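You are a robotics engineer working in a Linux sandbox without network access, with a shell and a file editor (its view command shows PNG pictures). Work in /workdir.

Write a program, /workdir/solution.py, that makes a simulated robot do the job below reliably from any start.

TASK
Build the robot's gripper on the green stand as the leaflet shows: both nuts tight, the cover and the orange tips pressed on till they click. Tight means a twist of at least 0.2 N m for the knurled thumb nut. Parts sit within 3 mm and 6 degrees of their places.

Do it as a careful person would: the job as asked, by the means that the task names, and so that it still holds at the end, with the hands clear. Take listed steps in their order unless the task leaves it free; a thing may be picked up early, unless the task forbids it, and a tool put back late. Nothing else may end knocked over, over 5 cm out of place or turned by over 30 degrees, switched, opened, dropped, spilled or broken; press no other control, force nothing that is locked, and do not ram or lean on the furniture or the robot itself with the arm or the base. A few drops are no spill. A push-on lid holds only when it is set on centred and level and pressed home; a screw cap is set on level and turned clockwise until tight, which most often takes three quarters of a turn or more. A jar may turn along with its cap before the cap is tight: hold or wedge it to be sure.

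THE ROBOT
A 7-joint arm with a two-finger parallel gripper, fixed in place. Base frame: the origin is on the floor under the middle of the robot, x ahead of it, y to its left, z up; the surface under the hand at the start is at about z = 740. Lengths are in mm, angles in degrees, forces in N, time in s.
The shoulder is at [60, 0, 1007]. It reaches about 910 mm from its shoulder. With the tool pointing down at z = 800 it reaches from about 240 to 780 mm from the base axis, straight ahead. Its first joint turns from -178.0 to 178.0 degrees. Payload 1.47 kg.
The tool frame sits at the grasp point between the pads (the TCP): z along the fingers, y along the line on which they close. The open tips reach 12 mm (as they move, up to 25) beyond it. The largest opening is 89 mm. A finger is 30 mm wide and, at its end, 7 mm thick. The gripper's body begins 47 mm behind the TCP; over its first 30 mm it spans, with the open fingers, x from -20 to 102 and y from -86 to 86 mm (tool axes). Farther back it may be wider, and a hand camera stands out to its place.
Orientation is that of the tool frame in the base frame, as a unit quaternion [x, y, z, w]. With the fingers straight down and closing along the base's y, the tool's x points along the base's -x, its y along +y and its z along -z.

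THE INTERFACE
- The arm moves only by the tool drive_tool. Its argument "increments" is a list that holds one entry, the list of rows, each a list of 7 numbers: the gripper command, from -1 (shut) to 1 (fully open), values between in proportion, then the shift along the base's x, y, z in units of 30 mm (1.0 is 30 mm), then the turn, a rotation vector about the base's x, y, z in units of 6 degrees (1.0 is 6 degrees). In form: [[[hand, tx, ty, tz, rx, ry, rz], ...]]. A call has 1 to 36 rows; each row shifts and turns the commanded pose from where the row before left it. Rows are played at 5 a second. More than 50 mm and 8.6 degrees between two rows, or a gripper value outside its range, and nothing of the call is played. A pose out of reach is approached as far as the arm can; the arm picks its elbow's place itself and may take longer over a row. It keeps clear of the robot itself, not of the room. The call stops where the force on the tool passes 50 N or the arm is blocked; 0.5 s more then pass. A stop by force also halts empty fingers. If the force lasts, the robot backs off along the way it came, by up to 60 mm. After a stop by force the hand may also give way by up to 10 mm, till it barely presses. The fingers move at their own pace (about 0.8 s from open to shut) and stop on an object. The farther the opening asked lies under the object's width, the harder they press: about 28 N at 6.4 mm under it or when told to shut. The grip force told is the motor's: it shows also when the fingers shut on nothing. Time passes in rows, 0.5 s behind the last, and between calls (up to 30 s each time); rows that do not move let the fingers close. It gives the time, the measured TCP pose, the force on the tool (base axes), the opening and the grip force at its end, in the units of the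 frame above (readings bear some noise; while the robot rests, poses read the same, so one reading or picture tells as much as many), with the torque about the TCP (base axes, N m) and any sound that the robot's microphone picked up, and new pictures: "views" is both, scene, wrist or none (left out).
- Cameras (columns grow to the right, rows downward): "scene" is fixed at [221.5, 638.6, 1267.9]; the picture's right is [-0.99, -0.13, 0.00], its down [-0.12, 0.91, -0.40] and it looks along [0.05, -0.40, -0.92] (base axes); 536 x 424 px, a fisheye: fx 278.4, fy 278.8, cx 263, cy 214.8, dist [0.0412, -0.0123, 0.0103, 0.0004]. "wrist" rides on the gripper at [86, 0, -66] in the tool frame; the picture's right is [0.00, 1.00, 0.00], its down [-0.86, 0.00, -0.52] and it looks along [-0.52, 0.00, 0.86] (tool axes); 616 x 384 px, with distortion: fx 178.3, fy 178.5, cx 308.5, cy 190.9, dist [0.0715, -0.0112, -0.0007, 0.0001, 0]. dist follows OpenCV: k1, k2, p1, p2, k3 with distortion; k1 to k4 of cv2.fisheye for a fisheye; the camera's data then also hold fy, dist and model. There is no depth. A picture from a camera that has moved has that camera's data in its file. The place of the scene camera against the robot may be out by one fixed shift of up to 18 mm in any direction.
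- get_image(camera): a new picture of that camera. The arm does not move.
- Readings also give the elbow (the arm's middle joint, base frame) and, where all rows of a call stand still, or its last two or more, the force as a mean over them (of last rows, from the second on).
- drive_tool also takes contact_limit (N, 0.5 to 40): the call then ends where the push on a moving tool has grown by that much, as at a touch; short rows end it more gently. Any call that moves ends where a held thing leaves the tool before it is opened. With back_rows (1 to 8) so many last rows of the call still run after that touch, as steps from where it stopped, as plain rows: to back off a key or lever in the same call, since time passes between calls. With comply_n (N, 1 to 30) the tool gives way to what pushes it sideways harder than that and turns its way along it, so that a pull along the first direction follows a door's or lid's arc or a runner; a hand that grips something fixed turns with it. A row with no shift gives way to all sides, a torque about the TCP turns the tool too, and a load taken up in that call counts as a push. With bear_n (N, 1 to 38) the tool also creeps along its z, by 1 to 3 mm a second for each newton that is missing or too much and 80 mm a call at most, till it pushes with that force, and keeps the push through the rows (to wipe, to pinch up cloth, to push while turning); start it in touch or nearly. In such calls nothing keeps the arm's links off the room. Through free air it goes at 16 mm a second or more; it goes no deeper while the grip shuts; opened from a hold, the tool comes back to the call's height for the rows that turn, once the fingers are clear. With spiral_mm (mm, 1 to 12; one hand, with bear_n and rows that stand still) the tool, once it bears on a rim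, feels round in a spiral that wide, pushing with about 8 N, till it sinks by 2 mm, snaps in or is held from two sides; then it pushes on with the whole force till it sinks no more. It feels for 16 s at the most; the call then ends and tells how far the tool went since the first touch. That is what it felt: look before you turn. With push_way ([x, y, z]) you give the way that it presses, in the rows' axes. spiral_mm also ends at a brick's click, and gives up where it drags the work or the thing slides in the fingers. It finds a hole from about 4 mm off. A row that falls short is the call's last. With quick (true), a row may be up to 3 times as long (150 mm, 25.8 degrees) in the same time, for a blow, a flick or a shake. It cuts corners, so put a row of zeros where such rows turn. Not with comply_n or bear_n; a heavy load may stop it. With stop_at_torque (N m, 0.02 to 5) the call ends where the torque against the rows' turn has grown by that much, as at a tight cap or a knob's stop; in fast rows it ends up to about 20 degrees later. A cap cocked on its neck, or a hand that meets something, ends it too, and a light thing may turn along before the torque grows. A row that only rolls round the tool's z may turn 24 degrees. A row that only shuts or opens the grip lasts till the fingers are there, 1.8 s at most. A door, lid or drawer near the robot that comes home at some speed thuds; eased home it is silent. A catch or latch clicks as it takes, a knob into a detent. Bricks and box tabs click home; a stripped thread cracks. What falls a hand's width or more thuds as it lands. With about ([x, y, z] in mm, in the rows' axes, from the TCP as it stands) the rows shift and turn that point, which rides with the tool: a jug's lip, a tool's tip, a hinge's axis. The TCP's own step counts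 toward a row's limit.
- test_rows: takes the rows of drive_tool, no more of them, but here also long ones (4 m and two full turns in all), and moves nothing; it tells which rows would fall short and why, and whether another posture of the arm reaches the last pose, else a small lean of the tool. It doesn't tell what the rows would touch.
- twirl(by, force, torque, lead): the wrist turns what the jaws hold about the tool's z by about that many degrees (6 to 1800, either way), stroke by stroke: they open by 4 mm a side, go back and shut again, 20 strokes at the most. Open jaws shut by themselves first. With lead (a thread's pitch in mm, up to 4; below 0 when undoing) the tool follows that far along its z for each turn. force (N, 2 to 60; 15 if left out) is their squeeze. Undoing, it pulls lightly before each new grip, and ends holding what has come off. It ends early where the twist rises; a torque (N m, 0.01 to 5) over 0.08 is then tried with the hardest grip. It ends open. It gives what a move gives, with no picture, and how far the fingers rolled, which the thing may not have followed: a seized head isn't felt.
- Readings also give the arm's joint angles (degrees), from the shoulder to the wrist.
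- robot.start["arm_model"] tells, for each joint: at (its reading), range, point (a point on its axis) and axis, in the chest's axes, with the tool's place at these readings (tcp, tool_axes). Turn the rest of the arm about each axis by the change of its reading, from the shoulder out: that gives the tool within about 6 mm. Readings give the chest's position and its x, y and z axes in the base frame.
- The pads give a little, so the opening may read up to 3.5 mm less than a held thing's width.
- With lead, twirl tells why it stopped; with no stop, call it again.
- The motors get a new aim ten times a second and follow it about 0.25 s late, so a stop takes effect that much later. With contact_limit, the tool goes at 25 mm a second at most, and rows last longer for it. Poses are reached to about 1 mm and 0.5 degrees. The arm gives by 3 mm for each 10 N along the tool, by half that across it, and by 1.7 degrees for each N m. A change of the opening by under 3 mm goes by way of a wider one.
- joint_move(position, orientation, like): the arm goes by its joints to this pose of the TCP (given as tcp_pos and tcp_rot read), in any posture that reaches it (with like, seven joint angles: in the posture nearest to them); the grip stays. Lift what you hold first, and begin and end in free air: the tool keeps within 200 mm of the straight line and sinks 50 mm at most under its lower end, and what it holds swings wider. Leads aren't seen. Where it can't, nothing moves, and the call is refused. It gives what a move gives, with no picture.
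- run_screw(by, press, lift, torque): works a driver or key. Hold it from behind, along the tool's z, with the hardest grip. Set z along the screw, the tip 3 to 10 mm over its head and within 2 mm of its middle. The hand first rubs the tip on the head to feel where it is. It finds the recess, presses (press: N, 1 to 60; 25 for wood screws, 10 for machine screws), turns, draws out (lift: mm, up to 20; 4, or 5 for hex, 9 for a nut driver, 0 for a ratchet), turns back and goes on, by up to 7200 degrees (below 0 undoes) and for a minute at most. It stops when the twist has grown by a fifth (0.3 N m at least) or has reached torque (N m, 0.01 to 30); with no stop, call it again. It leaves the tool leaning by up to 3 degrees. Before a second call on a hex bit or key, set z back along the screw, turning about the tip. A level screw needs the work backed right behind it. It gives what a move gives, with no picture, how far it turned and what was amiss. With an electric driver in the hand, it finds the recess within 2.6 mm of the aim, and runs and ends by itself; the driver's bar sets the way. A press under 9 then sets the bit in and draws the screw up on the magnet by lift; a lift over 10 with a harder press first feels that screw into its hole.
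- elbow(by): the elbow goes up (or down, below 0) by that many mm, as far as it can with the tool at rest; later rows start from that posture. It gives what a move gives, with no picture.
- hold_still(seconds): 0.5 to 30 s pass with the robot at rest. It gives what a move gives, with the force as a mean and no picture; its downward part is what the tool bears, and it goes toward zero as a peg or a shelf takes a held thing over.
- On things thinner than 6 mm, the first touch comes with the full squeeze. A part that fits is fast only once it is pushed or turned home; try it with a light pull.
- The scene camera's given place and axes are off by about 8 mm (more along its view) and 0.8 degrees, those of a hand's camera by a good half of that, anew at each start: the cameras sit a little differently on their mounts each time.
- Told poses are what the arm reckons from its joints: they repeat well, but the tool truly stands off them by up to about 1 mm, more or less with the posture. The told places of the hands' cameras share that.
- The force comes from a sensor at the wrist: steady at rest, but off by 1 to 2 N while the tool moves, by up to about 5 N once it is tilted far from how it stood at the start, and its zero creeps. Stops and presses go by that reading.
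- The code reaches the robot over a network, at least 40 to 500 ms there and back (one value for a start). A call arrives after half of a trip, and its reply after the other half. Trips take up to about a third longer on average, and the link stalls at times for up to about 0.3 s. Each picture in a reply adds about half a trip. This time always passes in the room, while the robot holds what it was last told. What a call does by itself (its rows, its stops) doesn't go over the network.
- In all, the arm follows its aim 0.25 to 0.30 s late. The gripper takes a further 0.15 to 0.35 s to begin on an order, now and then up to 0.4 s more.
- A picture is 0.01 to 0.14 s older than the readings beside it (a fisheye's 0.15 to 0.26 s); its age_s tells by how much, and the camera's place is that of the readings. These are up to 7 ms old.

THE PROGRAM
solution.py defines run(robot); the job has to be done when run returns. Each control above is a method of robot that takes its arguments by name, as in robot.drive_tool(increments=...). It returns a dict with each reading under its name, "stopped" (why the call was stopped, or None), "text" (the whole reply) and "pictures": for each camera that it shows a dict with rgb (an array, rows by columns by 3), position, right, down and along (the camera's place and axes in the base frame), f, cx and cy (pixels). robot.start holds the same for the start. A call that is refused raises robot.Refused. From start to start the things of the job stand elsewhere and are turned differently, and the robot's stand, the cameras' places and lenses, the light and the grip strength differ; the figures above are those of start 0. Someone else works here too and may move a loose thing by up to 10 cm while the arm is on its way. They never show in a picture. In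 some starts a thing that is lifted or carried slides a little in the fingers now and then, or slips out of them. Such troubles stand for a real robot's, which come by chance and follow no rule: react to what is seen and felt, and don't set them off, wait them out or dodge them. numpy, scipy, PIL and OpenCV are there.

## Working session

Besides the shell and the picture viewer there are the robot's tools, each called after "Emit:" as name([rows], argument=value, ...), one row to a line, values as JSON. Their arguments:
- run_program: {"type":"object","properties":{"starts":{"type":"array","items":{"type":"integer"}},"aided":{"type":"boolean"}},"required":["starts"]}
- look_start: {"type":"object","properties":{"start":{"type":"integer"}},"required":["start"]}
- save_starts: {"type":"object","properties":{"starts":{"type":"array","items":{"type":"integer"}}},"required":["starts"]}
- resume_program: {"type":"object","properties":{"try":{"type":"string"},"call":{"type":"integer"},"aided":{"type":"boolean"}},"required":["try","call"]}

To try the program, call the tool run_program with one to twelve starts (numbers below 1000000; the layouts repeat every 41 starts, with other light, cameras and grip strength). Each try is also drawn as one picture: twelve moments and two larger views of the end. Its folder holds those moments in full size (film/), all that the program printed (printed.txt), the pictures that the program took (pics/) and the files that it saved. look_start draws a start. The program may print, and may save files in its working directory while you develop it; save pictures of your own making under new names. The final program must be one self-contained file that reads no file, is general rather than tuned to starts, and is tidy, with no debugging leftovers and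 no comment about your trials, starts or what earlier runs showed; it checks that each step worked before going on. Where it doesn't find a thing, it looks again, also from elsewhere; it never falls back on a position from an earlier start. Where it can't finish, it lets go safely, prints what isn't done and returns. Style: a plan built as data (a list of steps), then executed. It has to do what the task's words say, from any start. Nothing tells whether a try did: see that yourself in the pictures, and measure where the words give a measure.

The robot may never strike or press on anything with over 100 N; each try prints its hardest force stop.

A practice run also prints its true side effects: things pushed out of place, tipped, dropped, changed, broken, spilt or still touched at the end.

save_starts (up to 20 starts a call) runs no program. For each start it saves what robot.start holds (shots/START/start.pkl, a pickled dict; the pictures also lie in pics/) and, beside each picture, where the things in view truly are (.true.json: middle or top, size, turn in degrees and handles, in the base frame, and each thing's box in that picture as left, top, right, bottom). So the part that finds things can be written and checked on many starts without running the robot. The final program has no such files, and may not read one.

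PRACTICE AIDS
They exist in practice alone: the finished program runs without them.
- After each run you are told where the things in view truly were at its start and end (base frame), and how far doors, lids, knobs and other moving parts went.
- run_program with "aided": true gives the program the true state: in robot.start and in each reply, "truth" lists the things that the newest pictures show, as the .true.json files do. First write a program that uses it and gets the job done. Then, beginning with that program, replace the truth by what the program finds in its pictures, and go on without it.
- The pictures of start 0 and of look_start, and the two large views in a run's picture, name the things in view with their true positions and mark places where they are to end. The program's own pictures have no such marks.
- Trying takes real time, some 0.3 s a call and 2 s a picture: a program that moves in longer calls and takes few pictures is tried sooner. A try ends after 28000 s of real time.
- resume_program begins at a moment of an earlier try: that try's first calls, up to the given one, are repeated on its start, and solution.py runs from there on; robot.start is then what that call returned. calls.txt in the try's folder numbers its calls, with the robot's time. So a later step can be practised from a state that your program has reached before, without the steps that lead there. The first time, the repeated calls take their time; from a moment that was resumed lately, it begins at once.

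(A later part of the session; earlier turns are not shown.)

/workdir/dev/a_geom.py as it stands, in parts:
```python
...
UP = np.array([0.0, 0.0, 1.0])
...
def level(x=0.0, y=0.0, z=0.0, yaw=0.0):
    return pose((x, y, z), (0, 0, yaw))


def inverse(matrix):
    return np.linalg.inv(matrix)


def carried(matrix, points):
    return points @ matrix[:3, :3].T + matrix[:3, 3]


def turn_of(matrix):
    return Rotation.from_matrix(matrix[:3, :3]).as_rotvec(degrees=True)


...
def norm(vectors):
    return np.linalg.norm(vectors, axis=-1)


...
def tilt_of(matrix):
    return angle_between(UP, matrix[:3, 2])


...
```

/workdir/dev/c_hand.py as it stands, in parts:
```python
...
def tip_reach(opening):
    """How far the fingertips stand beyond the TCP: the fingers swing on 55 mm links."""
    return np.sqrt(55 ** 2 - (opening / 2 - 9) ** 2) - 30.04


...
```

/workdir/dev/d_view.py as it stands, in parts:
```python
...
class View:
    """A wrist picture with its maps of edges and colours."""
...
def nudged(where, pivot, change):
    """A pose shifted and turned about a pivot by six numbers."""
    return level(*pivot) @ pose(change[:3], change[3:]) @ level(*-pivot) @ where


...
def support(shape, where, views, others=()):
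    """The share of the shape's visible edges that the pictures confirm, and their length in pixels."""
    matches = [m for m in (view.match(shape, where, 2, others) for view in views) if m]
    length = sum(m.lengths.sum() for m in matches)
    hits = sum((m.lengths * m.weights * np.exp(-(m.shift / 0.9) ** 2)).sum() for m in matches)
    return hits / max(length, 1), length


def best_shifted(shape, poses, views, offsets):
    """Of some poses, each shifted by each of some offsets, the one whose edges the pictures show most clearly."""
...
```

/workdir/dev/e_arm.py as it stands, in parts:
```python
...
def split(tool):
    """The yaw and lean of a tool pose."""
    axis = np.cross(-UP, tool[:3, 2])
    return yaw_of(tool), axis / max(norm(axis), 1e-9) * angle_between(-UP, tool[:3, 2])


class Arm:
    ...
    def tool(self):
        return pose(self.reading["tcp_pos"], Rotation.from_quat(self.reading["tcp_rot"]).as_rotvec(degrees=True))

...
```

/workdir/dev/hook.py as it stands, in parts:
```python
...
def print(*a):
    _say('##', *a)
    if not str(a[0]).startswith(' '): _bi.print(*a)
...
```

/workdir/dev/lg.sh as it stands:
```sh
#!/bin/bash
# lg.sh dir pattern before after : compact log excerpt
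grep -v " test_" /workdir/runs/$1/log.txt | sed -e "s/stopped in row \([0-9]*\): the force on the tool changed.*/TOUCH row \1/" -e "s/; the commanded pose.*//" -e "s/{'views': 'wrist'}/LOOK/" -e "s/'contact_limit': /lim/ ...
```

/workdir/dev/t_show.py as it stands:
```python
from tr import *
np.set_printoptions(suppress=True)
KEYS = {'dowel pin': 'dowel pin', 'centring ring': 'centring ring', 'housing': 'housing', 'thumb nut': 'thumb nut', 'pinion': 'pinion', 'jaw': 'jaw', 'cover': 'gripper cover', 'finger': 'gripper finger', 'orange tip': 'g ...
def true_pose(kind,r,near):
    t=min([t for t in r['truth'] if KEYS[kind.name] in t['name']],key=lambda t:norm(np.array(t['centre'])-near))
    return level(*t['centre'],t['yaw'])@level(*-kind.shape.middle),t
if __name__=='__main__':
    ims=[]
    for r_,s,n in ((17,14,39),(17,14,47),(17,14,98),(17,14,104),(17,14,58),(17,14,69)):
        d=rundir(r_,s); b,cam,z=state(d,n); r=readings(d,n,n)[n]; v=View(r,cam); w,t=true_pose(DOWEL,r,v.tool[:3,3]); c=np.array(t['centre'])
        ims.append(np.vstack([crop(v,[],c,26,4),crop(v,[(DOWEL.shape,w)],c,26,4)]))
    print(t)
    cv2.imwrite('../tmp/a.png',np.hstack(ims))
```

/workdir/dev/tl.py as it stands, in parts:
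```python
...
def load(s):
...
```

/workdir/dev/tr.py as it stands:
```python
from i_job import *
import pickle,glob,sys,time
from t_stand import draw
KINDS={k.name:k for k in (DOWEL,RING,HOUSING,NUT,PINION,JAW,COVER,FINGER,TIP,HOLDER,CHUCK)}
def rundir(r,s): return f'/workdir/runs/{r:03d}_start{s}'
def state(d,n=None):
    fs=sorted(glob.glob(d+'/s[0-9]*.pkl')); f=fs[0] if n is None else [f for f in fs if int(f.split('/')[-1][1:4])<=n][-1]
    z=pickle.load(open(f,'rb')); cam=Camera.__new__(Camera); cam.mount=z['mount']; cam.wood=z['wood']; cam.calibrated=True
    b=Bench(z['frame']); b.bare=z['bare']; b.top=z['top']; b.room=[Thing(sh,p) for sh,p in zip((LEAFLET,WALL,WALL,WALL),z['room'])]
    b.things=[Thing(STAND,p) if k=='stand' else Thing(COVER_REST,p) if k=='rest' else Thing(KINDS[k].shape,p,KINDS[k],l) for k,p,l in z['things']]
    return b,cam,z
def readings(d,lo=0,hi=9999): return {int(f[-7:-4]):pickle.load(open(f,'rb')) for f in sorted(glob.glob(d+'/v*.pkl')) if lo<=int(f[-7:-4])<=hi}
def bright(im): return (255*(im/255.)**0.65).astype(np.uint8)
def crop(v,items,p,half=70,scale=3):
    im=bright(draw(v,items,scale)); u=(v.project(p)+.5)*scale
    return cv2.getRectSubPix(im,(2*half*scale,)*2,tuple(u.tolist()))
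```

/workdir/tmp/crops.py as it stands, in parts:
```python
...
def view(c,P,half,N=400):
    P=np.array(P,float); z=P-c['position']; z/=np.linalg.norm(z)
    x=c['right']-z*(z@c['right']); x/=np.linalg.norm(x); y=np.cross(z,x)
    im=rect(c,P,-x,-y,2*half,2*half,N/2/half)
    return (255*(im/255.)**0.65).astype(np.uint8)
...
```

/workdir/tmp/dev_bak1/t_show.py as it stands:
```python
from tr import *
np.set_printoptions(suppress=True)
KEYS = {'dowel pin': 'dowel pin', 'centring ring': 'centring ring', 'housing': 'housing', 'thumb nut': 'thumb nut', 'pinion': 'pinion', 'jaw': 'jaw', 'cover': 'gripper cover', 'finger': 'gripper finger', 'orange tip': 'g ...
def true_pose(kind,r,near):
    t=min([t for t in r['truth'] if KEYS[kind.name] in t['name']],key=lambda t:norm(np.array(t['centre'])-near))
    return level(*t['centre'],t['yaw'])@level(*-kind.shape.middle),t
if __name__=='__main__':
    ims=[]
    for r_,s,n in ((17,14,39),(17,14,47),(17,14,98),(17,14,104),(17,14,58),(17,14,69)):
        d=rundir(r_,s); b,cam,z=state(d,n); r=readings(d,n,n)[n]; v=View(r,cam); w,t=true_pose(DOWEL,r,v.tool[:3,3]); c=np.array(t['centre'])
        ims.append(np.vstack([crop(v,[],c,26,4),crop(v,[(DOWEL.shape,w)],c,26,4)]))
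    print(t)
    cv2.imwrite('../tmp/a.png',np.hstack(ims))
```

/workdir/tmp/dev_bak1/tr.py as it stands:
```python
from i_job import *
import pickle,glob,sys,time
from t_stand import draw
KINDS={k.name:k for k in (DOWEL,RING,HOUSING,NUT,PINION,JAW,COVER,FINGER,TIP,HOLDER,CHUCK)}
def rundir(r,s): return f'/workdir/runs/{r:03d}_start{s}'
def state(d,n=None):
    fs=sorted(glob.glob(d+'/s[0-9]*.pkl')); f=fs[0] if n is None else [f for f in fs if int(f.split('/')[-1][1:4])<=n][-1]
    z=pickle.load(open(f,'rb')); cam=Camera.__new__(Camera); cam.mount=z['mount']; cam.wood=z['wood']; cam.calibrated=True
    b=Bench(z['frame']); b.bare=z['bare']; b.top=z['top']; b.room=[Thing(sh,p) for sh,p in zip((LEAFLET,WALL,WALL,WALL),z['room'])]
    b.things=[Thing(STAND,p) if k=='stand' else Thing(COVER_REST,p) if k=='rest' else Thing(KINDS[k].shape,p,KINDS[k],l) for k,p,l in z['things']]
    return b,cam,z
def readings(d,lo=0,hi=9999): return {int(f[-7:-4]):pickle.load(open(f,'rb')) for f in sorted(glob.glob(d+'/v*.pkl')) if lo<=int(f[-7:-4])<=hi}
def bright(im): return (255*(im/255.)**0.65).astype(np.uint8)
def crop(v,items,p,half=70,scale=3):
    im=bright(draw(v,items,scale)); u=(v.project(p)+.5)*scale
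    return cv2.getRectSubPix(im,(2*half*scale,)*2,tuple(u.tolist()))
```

```bash
cd /workdir/runs; W=150 ../dev/lg.sh 018_start106 "## hand jaw" 1 11 | grep -v -E "LOOK|grasp"; echo; W=150 ../dev/lg.sh 018_start108 "## placed jaw" 11 0 2 | tail -12| grep -v -E "LOOK|grasp"; echo;  W=150 ../dev/lg.sh 018_start109 "## placed finger" 14 0 2 | tail -15| grep -v -E "LOOK|grasp"; echo;  W=150 ../dev/lg.sh 018_start101 "## placed orange" 18 0 2 | tail -19| grep -v -E "LOOK|grasp"; echo; W=150 ../dev/lg.sh 018_start108 "## placed orange" 14 0 2 | tail -15| grep -v -E "LOOK|grasp"
```

```text
## hand jaw TRUTH d[-0.2, 0.1, 0.2] yaw0.0 tilt0 tool x [-1.0, -0.0, 0.0]
## gap 28.1 [0.1, -0.2]
213 658.7 13 {lim4.0} [-35.4, -1.0, 116.9] y-180.0 t0.5 F [0.0, -0.2, -1.1] w 20.0 j7 -83.3 TOUCH row 8
## gap 13.6 [0.5, -1.3]
214 660.4 5 {'bear_n': 8} [-35.5, 0.9, 108.9] y-179.7 t0.2 F [3.1, -0.3, -0.2] w 20.0 j7 -83.5 
## gap 5.6 [0.6, 0.8]
215 678.0 5 {'bear_n': 8, 'spiral_mm': 4} [-38.9, 1.2, 103.0] y-179.8 t0.7 F [-1.2, -0.7, 8.3] w 20.0 j7 -83.1 the tool went since the first touch: [0
## gap -0.3 [-2.8, 0.6]
216 678.8 1  [-38.9, 1.3, 103.1] y-179.3 t0.9 F [2.2, 0.0, 2.9] w 20.0 j7 -83.6 
217 680.5 1  [-38.8, 1.2, 103.1] y-179.5 t0.8 F [-0.1, -0.1, 0.6] w 29.6 j7 -83.6 
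218 682.0 4  [-38.4, -0.3, 132.0] y-179.5 t1.5 F [0.0, -0.1, 0.6] w 29.6 j7 -83.1 

320 885.9 15  [35.8, -0.8, 130.4] y0.2 t0.4 F [-0.1, 0.4, -1.7] w 20.0 j7 94.1 
## hand jaw TRUTH d[2.3, -0.1, -0.1] yaw-0.2 tilt1 tool x [1.0, 0.0, 0.0]
## gap 28.0 [0.5, -0.5]
324 892.2 13 {lim4.0} [36.6, -0.5, 103.2] y0.2 t0.3 F [0.0, 0.0, -1.7] w 20.0 j7 94.4 TOUCH row 13
## gap 0.4 [0.4, -0.3]
325 893.0 1  [36.7, -0.3, 103.3] y0.2 t0.3 F [0.2, 0.4, -2.3] w 20.0 j7 94.4 
326 894.2 1  [36.7, -0.2, 103.5] y0.2 t0.3 F [0.1, 0.6, 0.2] w 29.6 j7 94.4 
327 895.7 4  [36.6, -0.5, 134.8] y0.2 t0.3 F [0.1, 0.0, 0.0] w 29.6 j7 93.8 
## relocate jaw 0.69 [0.1, -0.7, 0.0] TRUTH d[2.0, -0.3, 0.3] yaw-0.1 tilt0
## placed jaw TRUTH d[2.6, -0.7, 0.3] yaw-0.1 tilt0

## hand finger TRUTH d[0.1, -0.5, 0.3] yaw-0.1 tilt0 tool x [-0.0, 1.0, 0.2]
## gap 32.2 [0.3, -0.3]
339 868.6 15 {lim4.0} [36.0, 2.7, 135.3] y90.2 t10.0 F [0.4, 0.0, 0.0] w 26.0 j7 14.5 TOUCH row 9
## gap 17.9 [0.1, 0.6]
340 870.2 5 {'bear_n': 8} [35.8, 3.2, 135.2] y90.2 t10.2 F [-0.2, -1.9, 6.9] w 26.0 j7 14.7 
## gap 17.8 [0.1, 1.3]
341 875.8 5 {'bear_n': 8, 'spiral_mm': 4} [40.5, 2.0, 117.6] y89.8 t11.1 F [0.2, -0.4, -0.1] w 26.0 j7 13.9 the tool went since the first touch: [2.5,
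## gap 0.2 [3.9, 0.6]
342 876.8 1  [40.4, 2.0, 117.6] y89.8 t11.1 F [0.4, -0.5, -0.1] w 26.0 j7 13.9 
343 878.0 1  [40.5, 2.0, 117.6] y89.8 t11.1 F [0.4, -0.3, -0.3] w 36.4 j7 13.9 
344 880.4 9  [40.5, 2.1, 180.9] y89.9 t11.1 F [0.6, -0.4, -0.7] w 36.4 j7 12.6 
## relocate finger 0.48 [2.2, -2.4, 0.0] TRUTH d[1.3, 0.8, -0.5] yaw2.7 tilt0
## placed finger TRUTH d[4.6, 0.6, -0.5] yaw0.1 tilt0

372 1063.9 11 {lim4.0} [387.9, 58.4, 42.2] y100.3 t0.2 F [-0.4, -0.2, -0.3] w 43.5 j7 -47.8 
## relocate orange tip 0.63 [-0.1, -0.3, 0.0] TRUTH d[-0.6, 0.8, 0.0] yaw-0.3 tilt0
376 1069.1 1  [388.0, 58.4, 41.4] y100.3 t0.2 F [-0.3, 0.2, 2.2] w 30.0 j7 -47.9 
377 1070.4 2  [388.0, 58.4, 41.4] y100.3 t0.2 F [0.0, 0.4, 2.3] w 30.0 j7 -47.9 
378 1071.9 3  [387.0, 58.4, 50.8] y100.3 t0.2 F [-0.2, 0.2, -0.5] w 30.0 j7 -47.8 
380 1076.9 19  [30.3, 0.7, 199.1] y0.2 t0.2 F [-0.1, 0.5, 0.1] w 30.0 j7 80.7 
## hand orange tip TRUTH d[-0.2, -0.1, 0.2] yaw-0.2 tilt1 tool x [1.0, 0.0, -0.0]
## gap 28.1 [-0.5, 0.0]
383 1082.3 13 {lim4.0} [30.8, -0.1, 183.0] y0.2 t0.2 F [0.1, 0.3, 0.0] w 30.0 j7 80.7 TOUCH row 9
## gap 12.2 [0.5, -0.1]
384 1084.2 5 {'bear_n': 15} [30.8, 1.3, 172.1] y0.1 t0.4 F [-1.3, -0.2, 8.0] w 30.0 j7 81.1 
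## gap 1.3 [0.5, 1.6]
386 1087.2 1  [30.7, 1.0, 172.0] y0.2 t0.3 F [0.1, 0.1, -0.5] w 40.0 j7 81.0 heard: snap
387 1088.5 2  [30.0, -0.2, 184.7] y0.2 t0.4 F [-0.3, 0.5, -0.6] w 40.0 j7 80.8 
## relocate orange tip 0.67 [0.4, -1.4, 0.0] TRUTH d[0.9, 1.2, 1.6] yaw-0.5 tilt2
## placed orange tip TRUTH d[2.3, 1.6, 1.6] yaw0.1 tilt2

486 1164.6 3  [384.3, 51.4, 50.7] y71.1 t18.0 F [-0.3, 0.5, -0.1] w 17.9 j7 2.5 
488 1169.1 18  [29.5, -5.3, 197.7] y89.9 t17.8 F [0.3, 0.4, 0.4] w 17.9 j7 14.4 
## hand orange tip TRUTH d[1.1, 0.7, 0.5] yaw0.0 tilt0 tool x [0.0, 1.0, 0.3]
## gap 28.0 [0.3, -0.1]
491 1173.7 13 {lim4.0} [29.6, -6.4, 180.9] y89.9 t17.7 F [-0.3, 0.0, 0.6] w 17.9 j7 15.6 TOUCH row 10
## gap 11.3 [-0.4, 0.2]
492 1175.3 5 {'bear_n': 15} [29.5, -6.1, 170.6] y90.1 t18.1 F [-2.7, -0.1, 8.4] w 17.9 j7 16.5 
## gap 1.0 [-0.5, 0.7]
493 1176.1 1  [29.5, -6.7, 170.3] y90.1 t18.3 F [-1.0, 0.1, 4.7] w 17.9 j7 16.5 heard: snap
494 1177.8 1  [29.5, -6.8, 170.3] y90.1 t18.4 F [0.1, 0.2, 0.4] w 28.3 j7 16.4 
495 1179.0 3  [29.8, -7.0, 188.0] y89.6 t17.9 F [-0.1, 0.5, 0.3] w 28.3 j7 15.3 
## relocate orange tip 0.63 [-1.1, 0.4, 0.0] TRUTH d[1.3, 0.4, 1.6] yaw-0.8 tilt1
## placed orange tip TRUTH d[0.2, -0.0, 1.6] yaw-0.1 tilt1
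```

```bash
cd /workdir/runs; W=200 ../dev/lg.sh 018_start103 "has slid" 4 34 | grep -v -E "relocate"; cd ../dev; cat > t_x.py <<'E'
from t_show import *
d=rundir(18,109); b,cam,z=state(d,340)
for n,r in readings(d,280,345).items():
    print(n,[(t['name'][-3:],carried(inverse(b.frame),np.array(t['centre'])).round(1).tolist()) for t in r['truth'] if 'jaw' in t['name']])
E
python t_x.py
```

```text
166 419.9 3  [-333.5, 48.9, 58.2] y120.0 t33.8 F [-0.1, 0.3, -1.7] w 25.9 j7 25.9 
168 424.4 19  [39.5, -126.1, 62.9] y105.3 t34.1 F [0.1, 0.4, -1.4] w 25.9 j7 40.3 
169 425.4 2 LOOK [39.2, -126.0, 63.0] y105.3 t34.1 F [-0.1, 0.4, -1.7] w 25.9 j7 40.3 
## hand thumb nut TRUTH d[1.1, 0.4, 0.5] yaw-0.0 tilt1 tool x [-0.2, 0.8, 0.6] SLID [-5.2, -9.2, -0.2] TRUTH d[-0.2, 5.2, 1.6] yaw0.0 tilt1 tilt 18
## Setback: the thumb nut has slid in the fingers.
171 427.4 5  [40.1, -131.6, 60.1] y104.9 t52.0 F [0.1, 0.4, -1.5] w 25.9 j7 32.7 
172 428.4 2 LOOK [40.0, -131.7, 60.1] y104.9 t51.9 F [0.0, 0.4, -1.2] w 25.9 j7 32.7 
## hand thumb nut TRUTH d[0.1, 4.7, 2.0] yaw-0.0 tilt18 tool x [-0.2, 0.6, 0.8]
## gap 14.5 [0.1, -0.5]
175 432.6 9 {lim3.0} [40.3, -131.7, 45.2] y104.8 t52.0 F [0.0, 0.5, 0.2] w 25.9 j7 33.1 TOUCH row 9
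176 433.4 1  [40.3, -131.7, 45.2] y104.8 t52.0 F [-0.1, 0.6, -0.3] w 25.9 j7 33.1 
177 434.6 1  [40.3, -131.7, 45.1] y104.8 t52.0 F [0.1, 0.6, -0.4] w 36.0 j7 33.1 
178 436.6 7  [40.0, -131.8, 99.1] y104.8 t52.0 F [0.0, 0.7, -0.6] w 36.0 j7 27.8 
## lose thumb nut [36.0, -117.0, 17.0]
180 442.8 27  [19.0, -99.9, 112.2] y-125.7 t9.9 F [-0.2, 0.8, -0.6] w 7.9 j7 21.7 
181 443.8 2 LOOK [19.0, -100.0, 112.2] y-125.8 t9.9 F [-0.1, 0.5, -0.8] w 7.9 j7 21.7 
183 448.3 18  [29.8, -85.0, 80.2] y154.2 t27.6 F [0.0, 0.9, -0.7] w 7.9 j7 65.9 
184 449.4 2 LOOK [30.0, -85.1, 80.2] y154.2 t27.6 F [-0.2, 0.7, -0.6] w 7.9 j7 65.8 
186 453.7 18  [23.0, -85.9, 80.8] y55.3 t27.8 F [0.0, 0.9, -0.4] w 7.9 j7 160.2 
187 454.7 2 LOOK [22.9, -86.0, 80.9] y55.2 t28.0 F [-0.2, 0.5, -0.1] w 7.9 j7 160.1 
192 456.8 18  [24.3, -87.0, 102.3] y44.0 t25.3 F [0.0, 0.7, -0.5] w 7.9 j7 176.1 out of reach, approached as far as the arm can: row 5 (row 5: joint 7 at its end (1 is at the shoulder); short by 2.0 m
193 458.3 2  [25.1, -87.4, 116.7] y44.5 t25.6 F [-0.3, 0.7, -0.8] w 7.9 j7 175.6 
## sight thumb nut 0.64 [33.6, -106.8, 18.0] y45 t0 TRUTH d[1.0, 0.5, 0.0] yaw0.0 tilt0
## grasp thumb nut [33.6, -106.8, 18.0] y45 t0 direct True lean 0/0 to t0 w25 h0.0 p0.0 q0.3
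195 463.2 14  [33.3, -105.7, 98.3] y104.8 t0.4 F [0.2, 0.9, -0.3] w 40.0 j7 140.8 
196 464.2 2 LOOK [33.3, -105.6, 98.5] y104.6 t0.4 F [-0.2, 0.9, -0.5] w 40.0 j7 140.9 
200 469.1 9 {lim4.0} [33.4, -107.2, 54.3] y105.1 t0.3 F [-0.4, 0.7, -0.3] w 40.0 j7 138.3 
201 470.1 2 LOOK [33.3, -107.2, 54.7] y105.1 t0.3 F [-0.2, 0.7, -0.5] w 40.0 j7 138.3 
203 472.2 1  [34.0, -107.5, 52.0] y105.1 t0.3 F [-0.2, 0.5, -0.6] w 25.9 j7 138.0 
204 473.2 2  [34.0, -107.5, 52.0] y105.1 t0.3 F [-0.3, 0.9, -0.6] w 25.9 j7 138.0 
205 474.4 3  [33.8, -107.7, 62.3] y105.1 t0.3 F [-0.2, 0.7, -1.5] w 25.9 j7 138.3 
210 479.0 22  [42.9, -46.7, 150.8] y170.3 t0.4 F [-0.3, 0.6, -1.6] w 25.9 j7 99.0 out of reach, approached as far as the arm can: row 17 (row 17: joint 6 at its end (1 is at the shoulder); short by 22
211 480.5 2  [43.6, -48.7, 164.7] y170.4 t0.6 F [-0.3, 0.5, -1.7] w 25.9 j7 98.8 
## Setback: the hand did not get through.
213 483.7 12  [35.3, -114.0, 66.6] y104.9 t0.3 F [0.0, 0.9, -1.3] w 25.9 j7 143.0 
214 484.7 2 LOOK [35.2, -114.2, 67.0] y104.9 t0.3 F [-0.4, 0.8, -1.3] w 25.9 j7 143.0 
## hand thumb nut TRUTH d[0.2, 1.6, 0.0] yaw-0.0 tilt0 tool x [-0.3, 1.0, -0.0]
288 [('jaw', [16.5, 0.6, 78.0]), ('jaw', [-16.7, -0.2, 78.0])]
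300 [('jaw', [21.5, -0.1, 78.0]), ('jaw', [-20.9, -0.2, 78.0])]
303 [('jaw', [21.5, -0.1, 78.0]), ('jaw', [-20.9, -0.2, 78.0])]
306 [('jaw', [21.5, -0.1, 78.0]), ('jaw', [-20.9, -0.2, 78.0])]
315 [('jaw', [21.5, -0.1, 78.0]), ('jaw', [-20.9, -0.2, 78.0])]
324 [('jaw', [21.5, -0.1, 78.0]), ('jaw', [-18.8, 0.5, 78.0])]
327 [('jaw', [21.5, -0.1, 78.0]), ('jaw', [-18.8, 0.5, 78.0])]
331 [('jaw', [21.5, -0.1, 78.0]), ('jaw', [-18.8, 0.5, 78.0])]
338 [('jaw', [21.5, -0.1, 78.0]), ('jaw', [-18.8, 0.5, 78.0])]
345 [('jaw', [20.8, 0.6, 78.0]), ('jaw', [-18.8, 0.5, 78.0])]
```

```bash
cd /workdir/runs; W=260 ../dev/lg.sh 018_start111 "does not get tight" 22 22 | grep -v -E "LOOK"; W=200 ../dev/lg.sh 018_start111 "not between" 9 1
```

```text
## relocate thumb nut 0.66 [0.2, 0.1, 0.0] TRUTH d[-0.6, -0.5, 0.0] yaw0.0 tilt0
257 563.0 1  [-224.1, -197.2, 52.9] y134.8 t0.3 F [-0.1, -1.5, 2.8] w 25.9 j7 8.2 
258 564.2 2  [-224.2, -197.1, 52.9] y134.8 t0.3 F [-0.1, -1.3, 2.7] w 25.9 j7 8.2 
259 565.6 3  [-223.5, -196.8, 62.1] y134.8 t0.4 F [-0.2, -0.4, -0.8] w 25.9 j7 7.7 
261 569.3 13  [-85.1, -0.3, 115.4] y165.1 t0.1 F [-0.1, -0.3, -0.6] w 25.9 j7 -49.9 
## hand thumb nut TRUTH d[0.2, -0.5, -0.1] yaw-0.0 tilt0 tool x [-1.0, 0.3, -0.0]
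## gap 22.2 [-0.5, -0.3]
264 574.0 11 {lim4.0} [-84.9, -0.7, 100.6] y165.1 t0.1 F [-0.3, -0.8, 0.5] w 25.9 j7 -49.6 TOUCH row 8
## gap 7.7 [-0.1, -0.6]
265 575.6 4 {'bear_n': 4} [-84.9, -0.7, 100.6] y165.1 t0.1 F [-1.0, -2.1, 4.5] w 25.9 j7 -49.6 
266 641.0 twirl  {'by': 1800, 'force': 15, 'torque': 0.3, 'lead': 1.25} [-85.3, -0.3, 97.5] y-75.5 t0.8 F [0.0, -0.3, 0.3] w 38.9 j7 175.0 fingers rolled: 1140.0 | strokes: 7
267 680.9 twirl  {'by': 1800, 'force': 15, 'torque': 0.3, 'lead': 1.25} [-85.2, -1.4, 96.6] y-103.9 t0.5 F [-0.1, -0.6, 0.1] w 25.9 j7 175.4 fingers rolled: 180.0 | strokes: 8 | stopped: the arm has no room for the strokes
268 702.7 twirl  {'by': 1800, 'force': 15, 'torque': 0.3, 'lead': 1.25} [-85.3, -1.4, 96.7] y-103.9 t0.5 F [0.0, -0.6, 0.1] w 25.9 j7 175.4 fingers rolled: 0.0 | strokes: 3 | stopped: the arm has no room for the strokes
269 723.3 twirl  {'by': 1800, 'force': 15, 'torque': 0.3, 'lead': 1.25} [-85.3, -1.4, 96.8] y-104.0 t0.5 F [0.0, -0.5, 0.3] w 25.9 j7 175.4 fingers rolled: 0.0 | strokes: 3 | stopped: the arm has no room for the strokes
270 739.4 twirl  {'by': 1800, 'force': 15, 'torque': 0.3, 'lead': 1.25} [-85.3, -1.4, 97.0] y-104.0 t0.5 F [0.0, -0.4, 0.3] w 25.9 j7 175.4 fingers rolled: 0.0 | strokes: 3 | stopped: the arm has no room for the strokes
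271 747.4 36  [-85.1, -1.2, 96.9] y145.3 t0.6 F [0.7, -0.4, 0.7] w 26.4 j7 -55.9 
272 751.4 16  [-85.2, -1.2, 96.5] y-104.1 t0.5 F [0.0, -0.5, 0.3] w 25.9 j7 -156.9 
274 753.9 3  [-84.9, -1.8, 115.7] y-104.1 t0.5 F [-0.2, -0.3, 0.2] w 25.9 j7 -155.6 
275 755.3 elbow  {'by': 300} [-85.1, -1.9, 115.5] y-104.1 t0.5 F [-0.2, -0.4, 0.3] w 25.9 j7 -150.1 out of reach, approached as far as the arm can: row 1
## lose thumb nut [-86.0, -1.0, 62.0]
## Setback: the thumb nut does not get tight.
277 757.8 7  [-107.8, 17.7, 129.9] y-120.3 t15.9 F [0.2, -0.8, 0.3] w 8.4 j7 -138.1 
280 767.4 36  [-83.3, 27.0, 129.8] y3.6 t15.9 F [0.3, -0.2, 0.3] w 8.4 j7 79.7 
281 769.0 4  [-80.8, 28.2, 130.2] y-16.4 t16.1 F [0.4, 0.0, 0.4] w 8.4 j7 97.9 
## sight thumb nut 0.46 [-84.9, -0.1, 61.2] y52 t1 TRUTH d[-0.3, -0.9, -0.2] yaw0.0 tilt0
## grasp thumb nut [-84.9, -0.1, 61.2] y52 t1 direct True lean 0/0 to t0 w25 h0.0 p0.0 q0.2
284 780.2 23  [-85.6, 0.3, 114.8] y111.5 t0.6 F [-0.4, -0.2, 0.1] w 39.6 j7 -13.4 
## relocate thumb nut 0.72 [0.1, 0.5, 0.0] TRUTH d[-0.0, -1.3, -0.2] yaw0.0 tilt0
286 783.1 4 {lim4.0} [-84.8, -0.0, 97.5] y111.4 t0.6 F [-0.5, -0.2, 0.3] w 39.6 j7 -14.3 
## relocate thumb nut 0.71 [-0.3, -0.3, 0.0] TRUTH d[0.0, -0.8, -0.2] yaw0.0 tilt0
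291 789.3 1  [-85.7, -0.2, 95.5] y111.5 t0.6 F [-1.5, 0.3, 0.2] w 25.6 j7 -14.4 
292 790.5 2  [-85.7, -0.2, 95.5] y111.5 t0.6 F [-2.0, 0.4, 0.3] w 25.6 j7 -14.4 
293 791.9 3  [-85.7, -0.2, 95.6] y111.5 t0.6 F [2.3, 10.2, -19.9] w 25.6 j7 -14.2 
295 793.5 12  [-84.8, -2.8, 101.5] y111.6 t0.8 F [0.6, 3.0, -4.0] w 25.2 j7 -13.4 stopped in row 3: the force on the tool passed its limit at 50 N (the readings are from after the stop)
296 794.9 2  [-85.1, -3.8, 103.0] y111.6 t1.2 F [-0.1, 2.5, -2.3] w 24.0 j7 -12.6 stopped in row 2: the force on the tool passed its limit at 50 N (the readings are from after the stop)
## Setback: the hand did not get through.
298 798.4 12  [-31.9, -128.2, 66.0] y104.9 t0.2 F [-0.4, -0.2, 0.0] w 0.0 j7 2.6 
## lose thumb nut [-32.0, -129.0, 32.0]
## Setback: the thumb nut slipped out of the fingers.
155 303.3 2 LOOK [-337.1, 159.7, 103.1] y79.0 t27.6 F [0.4, -0.1, 0.3] w 70.0 j7 62.2 
## relocate housing 0.71 [0.3, 0.1, 0.0] TRUTH d[-0.2, -1.1, 1.0] yaw0.1 tilt0
158 308.9 13 {lim4.0} [-337.7, 159.8, 41.1] y79.0 t27.6 F [0.4, -0.1, 0.3] w 70.0 j7 64.2 
159 310.1 2 LOOK [-337.6, 159.7, 41.3] y79.0 t27.6 F [0.4, 0.1, 0.3] w 70.0 j7 64.2 
## relocate housing 0.62 [-0.3, -0.3, 0.0] TRUTH d[-0.2, -0.6, 1.0] yaw-0.2 tilt0
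161 313.1 1  [-338.2, 158.4, 38.9] y79.1 t27.5 F [0.6, 0.8, 2.0] w 60.0 j7 64.6 
162 314.3 2  [-338.2, 158.4, 38.9] y78.9 t27.5 F [0.6, 1.5, 2.7] w 60.0 j7 64.6 
163 315.7 1  [-337.7, 159.2, 38.0] y79.3 t27.5 F [0.5, -0.3, 0.2] w 70.3 j7 63.9 
## lose housing [-339.0, 164.0, 23.0]
## Setback: the housing is not between the fingers as it should be.
165 320.9 20  [-305.8, 164.4, 136.3] y1.8 t30.7 F [0.7, -0.8, 0.4] w 8.8 j7 132.0 
```

```bash
cd /workdir/runs; W=230 ../dev/lg.sh 018_start109 "## hand cover" 1 10 | grep -v -E "LOOK|grasp"; W=230 ../dev/lg.sh 018_start110 "did not go in" 9 0 | grep -v -E "LOOK|grasp"; cd ../dev; cat > t_x.py <<'E'
from t_show import *
d=rundir(18,103)
for n,r in readings(d,155,215).items():
    print(n,r['joint angles'],r['elbow'],r['tcp_pos'])
print(pickle.load(open('../shots/21/start.pkl','rb'))['arm_model']['range'])
d=rundir(18,111)
for n,r in readings(d,250,290).items():
    print(n,r['joint angles'],r['elbow'],r['tcp_pos'])
E
python t_x.py
```

```text
## hand cover TRUTH d[-0.0, 0.1, 0.2] yaw-0.6 tilt0 tool x [-1.0, 0.0, 0.0]
## gap 42.7 [-0.2, -0.6]
291 787.3 19 {lim4.0} [0.2, 0.2, 94.4] y179.6 t0.2 F [0.0, -0.6, 0.5] w 55.9 j7 -68.8 TOUCH row 19
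## gap 1.4 [-0.5, 0.2]
292 788.1 1  [0.2, 0.2, 94.4] y179.6 t0.2 F [0.3, -0.8, 0.3] w 55.9 j7 -68.8 
293 789.6 1  [0.2, 0.2, 94.3] y179.6 t0.2 F [0.3, -0.5, -0.4] w 65.6 j7 -68.8 
294 790.8 3  [0.3, -0.4, 115.2] y179.6 t0.2 F [0.4, -0.5, 0.0] w 65.6 j7 -69.1 
## touch cover [0.0, 0.0, 102.3] y90.0 t0.0 1
296 794.6 15  [0.3, 0.1, 139.3] y90.2 t0.3 F [0.2, -0.3, -0.1] w 0.0 j7 13.7 
297 800.0 24 {lim20} [0.3, 0.3, 102.5] y90.2 t0.3 F [-4.7, -8.3, 16.4] w 0.0 j7 14.0 heard: snap
298 801.3 3  [0.3, -0.3, 111.5] y90.2 t0.3 F [0.5, -0.4, -0.1] w 0.0 j7 13.9 
## hand housing TRUTH d[30.7, -0.6, 0.4] yaw0.4 tilt1 tool x [-1.0, 0.0, -0.0]
## gap 33.8 [0.5, -0.3]
123 231.8 15 {lim4.0} [1.0, -0.0, 85.5] y-179.7 t0.1 F [-0.3, -0.5, -5.2] w 56.0 j7 -81.4 TOUCH row 8
## gap 19.5 [0.1, -0.0]
124 233.5 5 {'bear_n': 8} [1.1, 1.1, 85.2] y-179.6 t0.2 F [-1.1, -1.3, 2.4] w 56.0 j7 -81.5 
## gap 19.2 [0.3, 1.2]
125 250.4 5 {'bear_n': 8, 'spiral_mm': 4} [1.8, 1.6, 85.4] y-180.0 t0.1 F [-1.3, 0.3, 2.9] w 56.0 j7 -80.7 the tool went since the first touch: [0.7, -0.1, -0.2]
## gap 19.4 [1.1, 1.7]
126 251.8 3  [2.5, 0.1, 97.7] y-179.5 t0.1 F [-0.1, -0.7, -5.6] w 56.0 j7 -82.4 
## Setback: the housing did not go in.
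157 [75.5, 61.4, 13.4, 58.2, -28.6, 29.5, 24.6] [118.9, 275.9, 1102.9] [165.8, 808.9, 840.7]
162 [76.2, 66.1, 11.5, 57.7, -29.5, 25.0, 26.1] [119.0, 283.1, 1078.8] [166.0, 807.4, 790.6]
169 [91.2, 19.5, -41.4, 147.3, -42.7, -22.8, 40.3] [91.9, 135.0, 1270.1] [305.3, 419.8, 803.0]
172 [101.7, 39.7, -46.4, 154.2, -17.1, -59.5, 32.7] [54.1, 217.9, 1208.9] [301.8, 415.2, 800.1]
181 [87.3, 43.0, -45.6, 86.9, -140.1, -56.4, 21.7] [108.0, 224.9, 1196.0] [309.4, 452.4, 852.2]
184 [91.8, 33.7, -50.7, 115.4, -107.1, -33.1, 65.8] [94.9, 191.0, 1231.9] [327.7, 455.2, 820.2]
187 [109.1, 44.6, -68.9, 116.4, -100.0, -38.6, 160.1] [34.0, 223.0, 1201.9] [322.1, 459.6, 820.9]
196 [94.8, 68.1, -76.0, 78.9, -114.8, -81.2, 140.9] [87.9, 280.0, 1104.1] [315.5, 438.4, 838.5]
201 [94.6, 70.3, -72.7, 81.8, -112.2, -76.8, 138.3] [87.1, 284.0, 1090.9] [314.4, 437.3, 794.7]
214 [92.2, 61.1, -62.7, 82.5, -124.2, -70.5, 143.0] [95.9, 270.2, 1126.9] [310.8, 430.9, 807.0]
[[-175.0, 175.0], [-116.0, 118.0], [-175.0, 175.0], [-3.0, 181.0], [-175.0, 175.0], [-95.0, 178.0], [-175.0, 175.0]]
252 [77.3, 7.8, 16.0, 131.3, -3.5, 40.9, 5.9] [65.9, 90.9, 1290.0] [35.4, 450.8, 837.4]
255 [77.7, 13.6, 15.4, 132.8, -6.7, 34.0, 8.3] [72.0, 117.8, 1280.0] [34.5, 450.2, 793.9]
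262 [56.4, 19.9, 11.1, 111.0, -5.1, 49.6, -49.9] [134.1, 128.8, 1264.9] [272.3, 490.3, 855.0]
278 [85.1, 15.4, -17.8, 120.6, 13.5, 29.6, -138.1] [86.9, 124.0, 1276.1] [269.3, 519.2, 870.0]
282 [126.5, 32.1, -65.0, 118.4, 44.7, 38.0, 97.8] [-6.0, 169.0, 1243.1] [295.9, 507.5, 869.5]
285 [103.4, 24.9, -40.5, 110.6, 19.9, 51.3, -13.4] [56.0, 163.0, 1256.0] [272.8, 491.0, 855.2]
287 [102.4, 26.5, -39.1, 111.4, 21.3, 49.1, -14.3] [56.0, 171.1, 1251.1] [272.5, 490.7, 837.5]
```

```bash
cd /workdir/runs; for s in 100 101 102 104 105 106 107 108 109 110 111; do echo -n "$s: "; awk '/## hand/{k=$3} /bear_n.: (8|15)}/{printf "%s:bear ", k} /spiral_mm/{printf "%s:SPIRAL ", k}' 018_start$s/log.txt; echo; done; grep -h "out of reach" 018_start*/log.txt | grep -v elbow | grep -v test_ | wc -l; grep -c "out of reach" 018_start*/log.txt | tr '\n' ' '; grep -h "twirl" 018_start*/log.txt | sed 's/.*j7 \([-0-9.]*\) fingers rolled: \([0-9]*\).*/\1:\2/' | tr '\n' ' '
```

```text
100: finger:bear finger:SPIRAL orange:bear 
101: :bear :bear centring:bear housing:bear finger:bear finger:SPIRAL orange:bear orange:bear 
102: :bear 
104: centring:bear centring:SPIRAL orange:bear 
105: centring:bear centring:SPIRAL finger:bear finger:SPIRAL orange:bear 
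106: :bear centring:bear centring:SPIRAL pinion:bear pinion:SPIRAL jaw:bear jaw:SPIRAL jaw:bear finger:bear finger:SPIRAL orange:bear orange:SPIRAL orange:bear orange:SPIRAL orange:bear orange:SPIRAL 
107: :bear centring:bear finger:bear orange:bear orange:bear 
108: :bear :bear centring:bear centring:SPIRAL housing:bear finger:bear orange:bear 
109: :bear :SPIRAL centring:bear centring:SPIRAL housing:bear finger:bear finger:SPIRAL finger:bear finger:SPIRAL orange:bear orange:SPIRAL 
110: :bear centring:bear housing:bear housing:SPIRAL orange:bear 
111: :bear :bear housing:bear housing:SPIRAL 
35
018_start100/log.txt:3 018_start101/log.txt:3 018_start102/log.txt:3 018_start103/log.txt:37 018_start104/log.txt:3 018_start105/log.txt:3 018_start106/log.txt:3 018_start107/log.txt:3 018_start108/log.txt:3 018_start109/log.txt:3 018_start110/log.txt:3 018_start111/log.txt:2 175.1:1140 169.6:890 68.4:115 175.4:1160 175.2:900 94.9:85 151.4:1120 153.0:900 55.2:115 159.4:1000 158.1:900 -7.7:231 157.5:1110 157.9:900 84.7:134 175.2:1160 175.5:900 48.2:93 169.4:1130 162.6:890 82.7:133 175.3:1151 175.5:900 102.6:85 158.5:990 160.0:900 2.9:237 157.2:1120 157.5:900 64.8:132 155.3:990 155.7:900 6.7:232 158.0:1120 158.5:900 56.8:127 154.3:990 155.8:900 18.2:258 156.9:1110 156.7:900 68.8:133 159.4:1130 159.6:900 50.8:116 173.9:1150 175.2:900 94.2:113 166.7:1010 169.3:900 22.4:231 163.5:1130 166.6:900 58.5:105 166.8:1150 159.6:890 47.7:109 175.2:1161 175.4:900 105.7:85 175.1:1030 175.6:900 13.0:212 175.0:1140 175.4:180 175.4:0 175.4:0 175.4:0 
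```

```bash
cd /workdir/dev; cat > t_hand.py <<'E'
from t_show import *
def samples(r,starts):
    for s in starts:
        d=rundir(r,s); n=0
        for l in open(d+'/log.txt'):
            if l[0].isdigit(): n=int(l.split()[0])
            if l.startswith('## hand'):
                b,cam,z=state(d,n); rd=readings(d,n,n)[n]; yield s,n,KINDS[z['load']],View(rd,cam),z['held'],l[l.index('TRUTH')+6:l.index('tool')] if 'TRUTH' in l else '',rd
def est(shape,where,view):
    pivot = carried(view.tool, (tip_reach(view.opening) - 4) * UP)
    across = view.tool[:3, 1]
    down = across * across[2] - UP
    poses = [nudged(level(*slide * down) @ where, pivot, [0, 0, 0, *turn * across]) for slide in range(0, 15, 3) for turn in range(-24, 25, 2)]
    seen = best_shifted(shape, poses, [view], np.outer(np.arange(-1.5, 1.6, 0.5), down))
    return seen,(carried(seen @ inverse(where), pivot) - pivot) @ down,norm(turn_of(seen @ inverse(where)))
if __name__=='__main__':
  N=0
  for s,n,k,v,held,t,rd in samples(int(sys.argv[1]),map(int,sys.argv[2:])):
    w=v.tool@held; e,sl,tu=est(k.shape,w,v); N+=1
    a,b=support(k.shape,w,[v])[0],support(k.shape,e,[v])[0]
    real=t and (abs(eval(t[1:t.index(']')+1])[2])>2.5 or int(t.split('tilt')[1])%177>4)
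    if real or (not k.mirror and (sl>3.2 or tu>5)): print(s,n,k.name[:6],'lean%d slide %.1f turn %.0f sup %.2f %.2f'%(180-tilt_of(v.tool),sl,tu,a,b),'REAL' if real else '',t)
  print(N)
E
OMP_NUM_THREADS=1 python t_hand.py 18 100 101 102 103 104 105 106 107 108 109 110 111; cd ../runs; grep -h -E "## (sight|lose)|Setback" 018_start{100,101,104,108}/log.txt | cut -c1-130
```

```text
102 335 orange lean0 slide 3.4 turn 18 sup 0.18 0.44  d[0.0, -0.9, 0.5] yaw0.0 tilt0 
102 338 orange lean18 slide -1.5 turn 4 sup 0.44 0.76 REAL d[-1.3, 1.7, 4.3] yaw0.1 tilt18 
102 364 orange lean0 slide 3.4 turn 14 sup 0.40 0.45  d[0.6, 0.2, 0.7] yaw-0.8 tilt1 
102 389 orange lean0 slide 2.9 turn 14 sup 0.41 0.35  d[0.2, -0.2, -0.2] yaw-0.3 tilt1 
103 169 thumb  lean34 slide 1.9 turn 18 sup 0.59 0.78  d[1.1, 0.4, 0.5] yaw-0.0 tilt1 
103 172 thumb  lean51 slide -1.0 turn 0 sup 0.74 0.75 REAL d[0.1, 4.7, 2.0] yaw-0.0 tilt18 
104 422 orange lean0 slide -1.5 turn 6 sup 0.60 0.59  d[-0.0, 0.3, 0.3] yaw0.3 tilt1 
105 222 pinion lean0 slide 0.5 turn 6 sup 0.44 0.37  d[-0.4, 0.9, 0.6] yaw-0.0 tilt1 
105 350 orange lean0 slide 3.9 turn 14 sup 0.47 0.53  d[0.0, -0.0, -0.4] yaw1.2 tilt1 
106 314 orange lean0 slide -0.0 turn 6 sup 0.33 0.41  d[-0.9, 0.3, -0.6] yaw-0.2 tilt1 
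107 332 orange lean0 slide 3.4 turn 16 sup 0.43 0.45  d[0.5, -0.2, -0.4] yaw0.2 tilt0 
108 118 housin lean0 slide 4.0 turn 0 sup 0.29 0.64 REAL d[1.1, 0.4, -2.7] yaw0.0 tilt0 
108 259 pinion lean9 slide -0.5 turn 14 sup 0.48 0.30  d[1.4, 0.4, 0.0] yaw-0.0 tilt0 
109 227 pinion lean0 slide 1.0 turn 8 sup 0.64 0.46  d[0.1, -0.3, 0.5] yaw-0.0 tilt0 
109 383 orange lean0 slide 2.9 turn 16 sup 0.30 0.38  d[0.5, -0.4, -0.4] yaw0.2 tilt1 
110 129 housin lean0 slide 12.5 turn 24 sup 0.10 0.12  d[21.8, -22.5, 0.3] yaw0.2 tilt1 
110 368 finger lean0 slide 9.7 turn 16 sup 0.28 0.22  d[-0.7, 0.0, 0.3] yaw-0.1 tilt0 
111 190 housin lean33 slide 1.5 turn 10 sup 0.43 0.44  d[0.6, -0.8, -0.8] yaw-1.3 tilt2 
159
## lose thumb nut [-20.0, -176.0, 18.0]
## sight thumb nut 0.66 [-20.2, -176.1, 18.0] y90 t0 TRUTH d[0.0, -0.7, 0.0] yaw0.0 tilt0
## lose pinion [-181.0, 17.0, 74.0]
## Setback: the pinion slipped out of the fingers.
## sight pinion 0.54 [-260.1, 25.8, 6.5] y90 t0 TRUTH d[1.0, -1.3, 0.5] yaw0.0 tilt0
## lose pinion [-62.0, 5.0, 109.0]
## Setback: the pinion slipped out of the fingers.
## sight pinion 0.49 [-156.1, 15.9, 6.5] y90 t0 TRUTH d[0.1, -0.6, 0.5] yaw0.0 tilt0
## lose orange tip [25.0, 65.0, 128.0]
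## Setback: the orange tip slipped out of the fingers.
## sight orange tip 0.75 [44.4, 92.7, 11.0] y-121 t0 TRUTH d[0.5, -1.5, 0.0] yaw0.1 tilt0
## lose finger [137.0, 57.0, 82.0]
## Setback: the finger slipped out of the fingers.
## sight finger 0.54 [154.6, 74.0, 31.0] y33 t0 TRUTH d[-0.4, 0.8, 0.0] yaw1.1 tilt0
## lose orange tip [12.0, 95.0, 11.0]
## Setback: the orange tip is not between the fingers as it should be.
## sight orange tip 0.0 [-30.0, 0.0, 140.4] y-0 t0 TRUTH d[-51.8, 97.5, -129.4] yaw59.1 tilt0
## sight orange tip 0.76 [-80.8, 97.0, 11.0] y-120 t0 TRUTH d[-1.0, 0.4, 0.0] yaw-1.3 tilt0
## lose centring ring [141.0, 22.0, 31.0]
## Setback: the centring ring slipped out of the fingers.
## sight centring ring 0.55 [143.0, 24.1, 14.0] y45 t0 TRUTH d[0.1, -1.2, 0.0] yaw0.0 tilt0
## lose thumb nut [-312.0, -96.0, 18.0]
## sight thumb nut 0.63 [-311.3, -95.9, 18.0] y45 t0 TRUTH d[-0.2, -1.0, 0.0] yaw0.0 tilt0
## lose thumb nut [56.0, -176.0, 18.0]
## sight thumb nut 0.68 [56.1, -175.2, 18.0] y45 t0 TRUTH d[0.3, -0.6, 0.0] yaw0.0 tilt0
## Setback: the housing has slid in the fingers.
## lose housing [-252.0, -148.0, 22.0]
## sight housing 0.67 [-253.0, -146.9, 23.0] y135 t0 TRUTH d[1.6, 0.0, 1.0] yaw-0.2 tilt0
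## lose thumb nut [-92.0, -127.0, 17.0]
## sight thumb nut 0.73 [-93.1, -127.7, 18.0] y45 t0 TRUTH d[1.5, 0.5, 0.0] yaw0.0 tilt0
## lose jaw [-3.0, 72.0, 112.0]
## Setback: the jaw slipped out of the fingers.
## sight jaw 0.66 [-2.8, 79.0, 21.8] y-7 t0 TRUTH d[1.3, -0.5, 0.3] yaw0.1 tilt0
## lose finger [208.0, -38.0, 96.0]
## Setback: the finger slipped out of the fingers.
## sight finger 0.69 [272.6, -61.8, 15.0] y141 t90 TRUTH d[0.8, -0.7, 0.0] yaw-0.3 tilt90
## lose finger [268.0, -100.0, 33.0]
## sight finger 0.64 [268.7, -99.6, 31.0] y135 t0 TRUTH d[0.4, -1.1, 0.0] yaw0.2 tilt0
```

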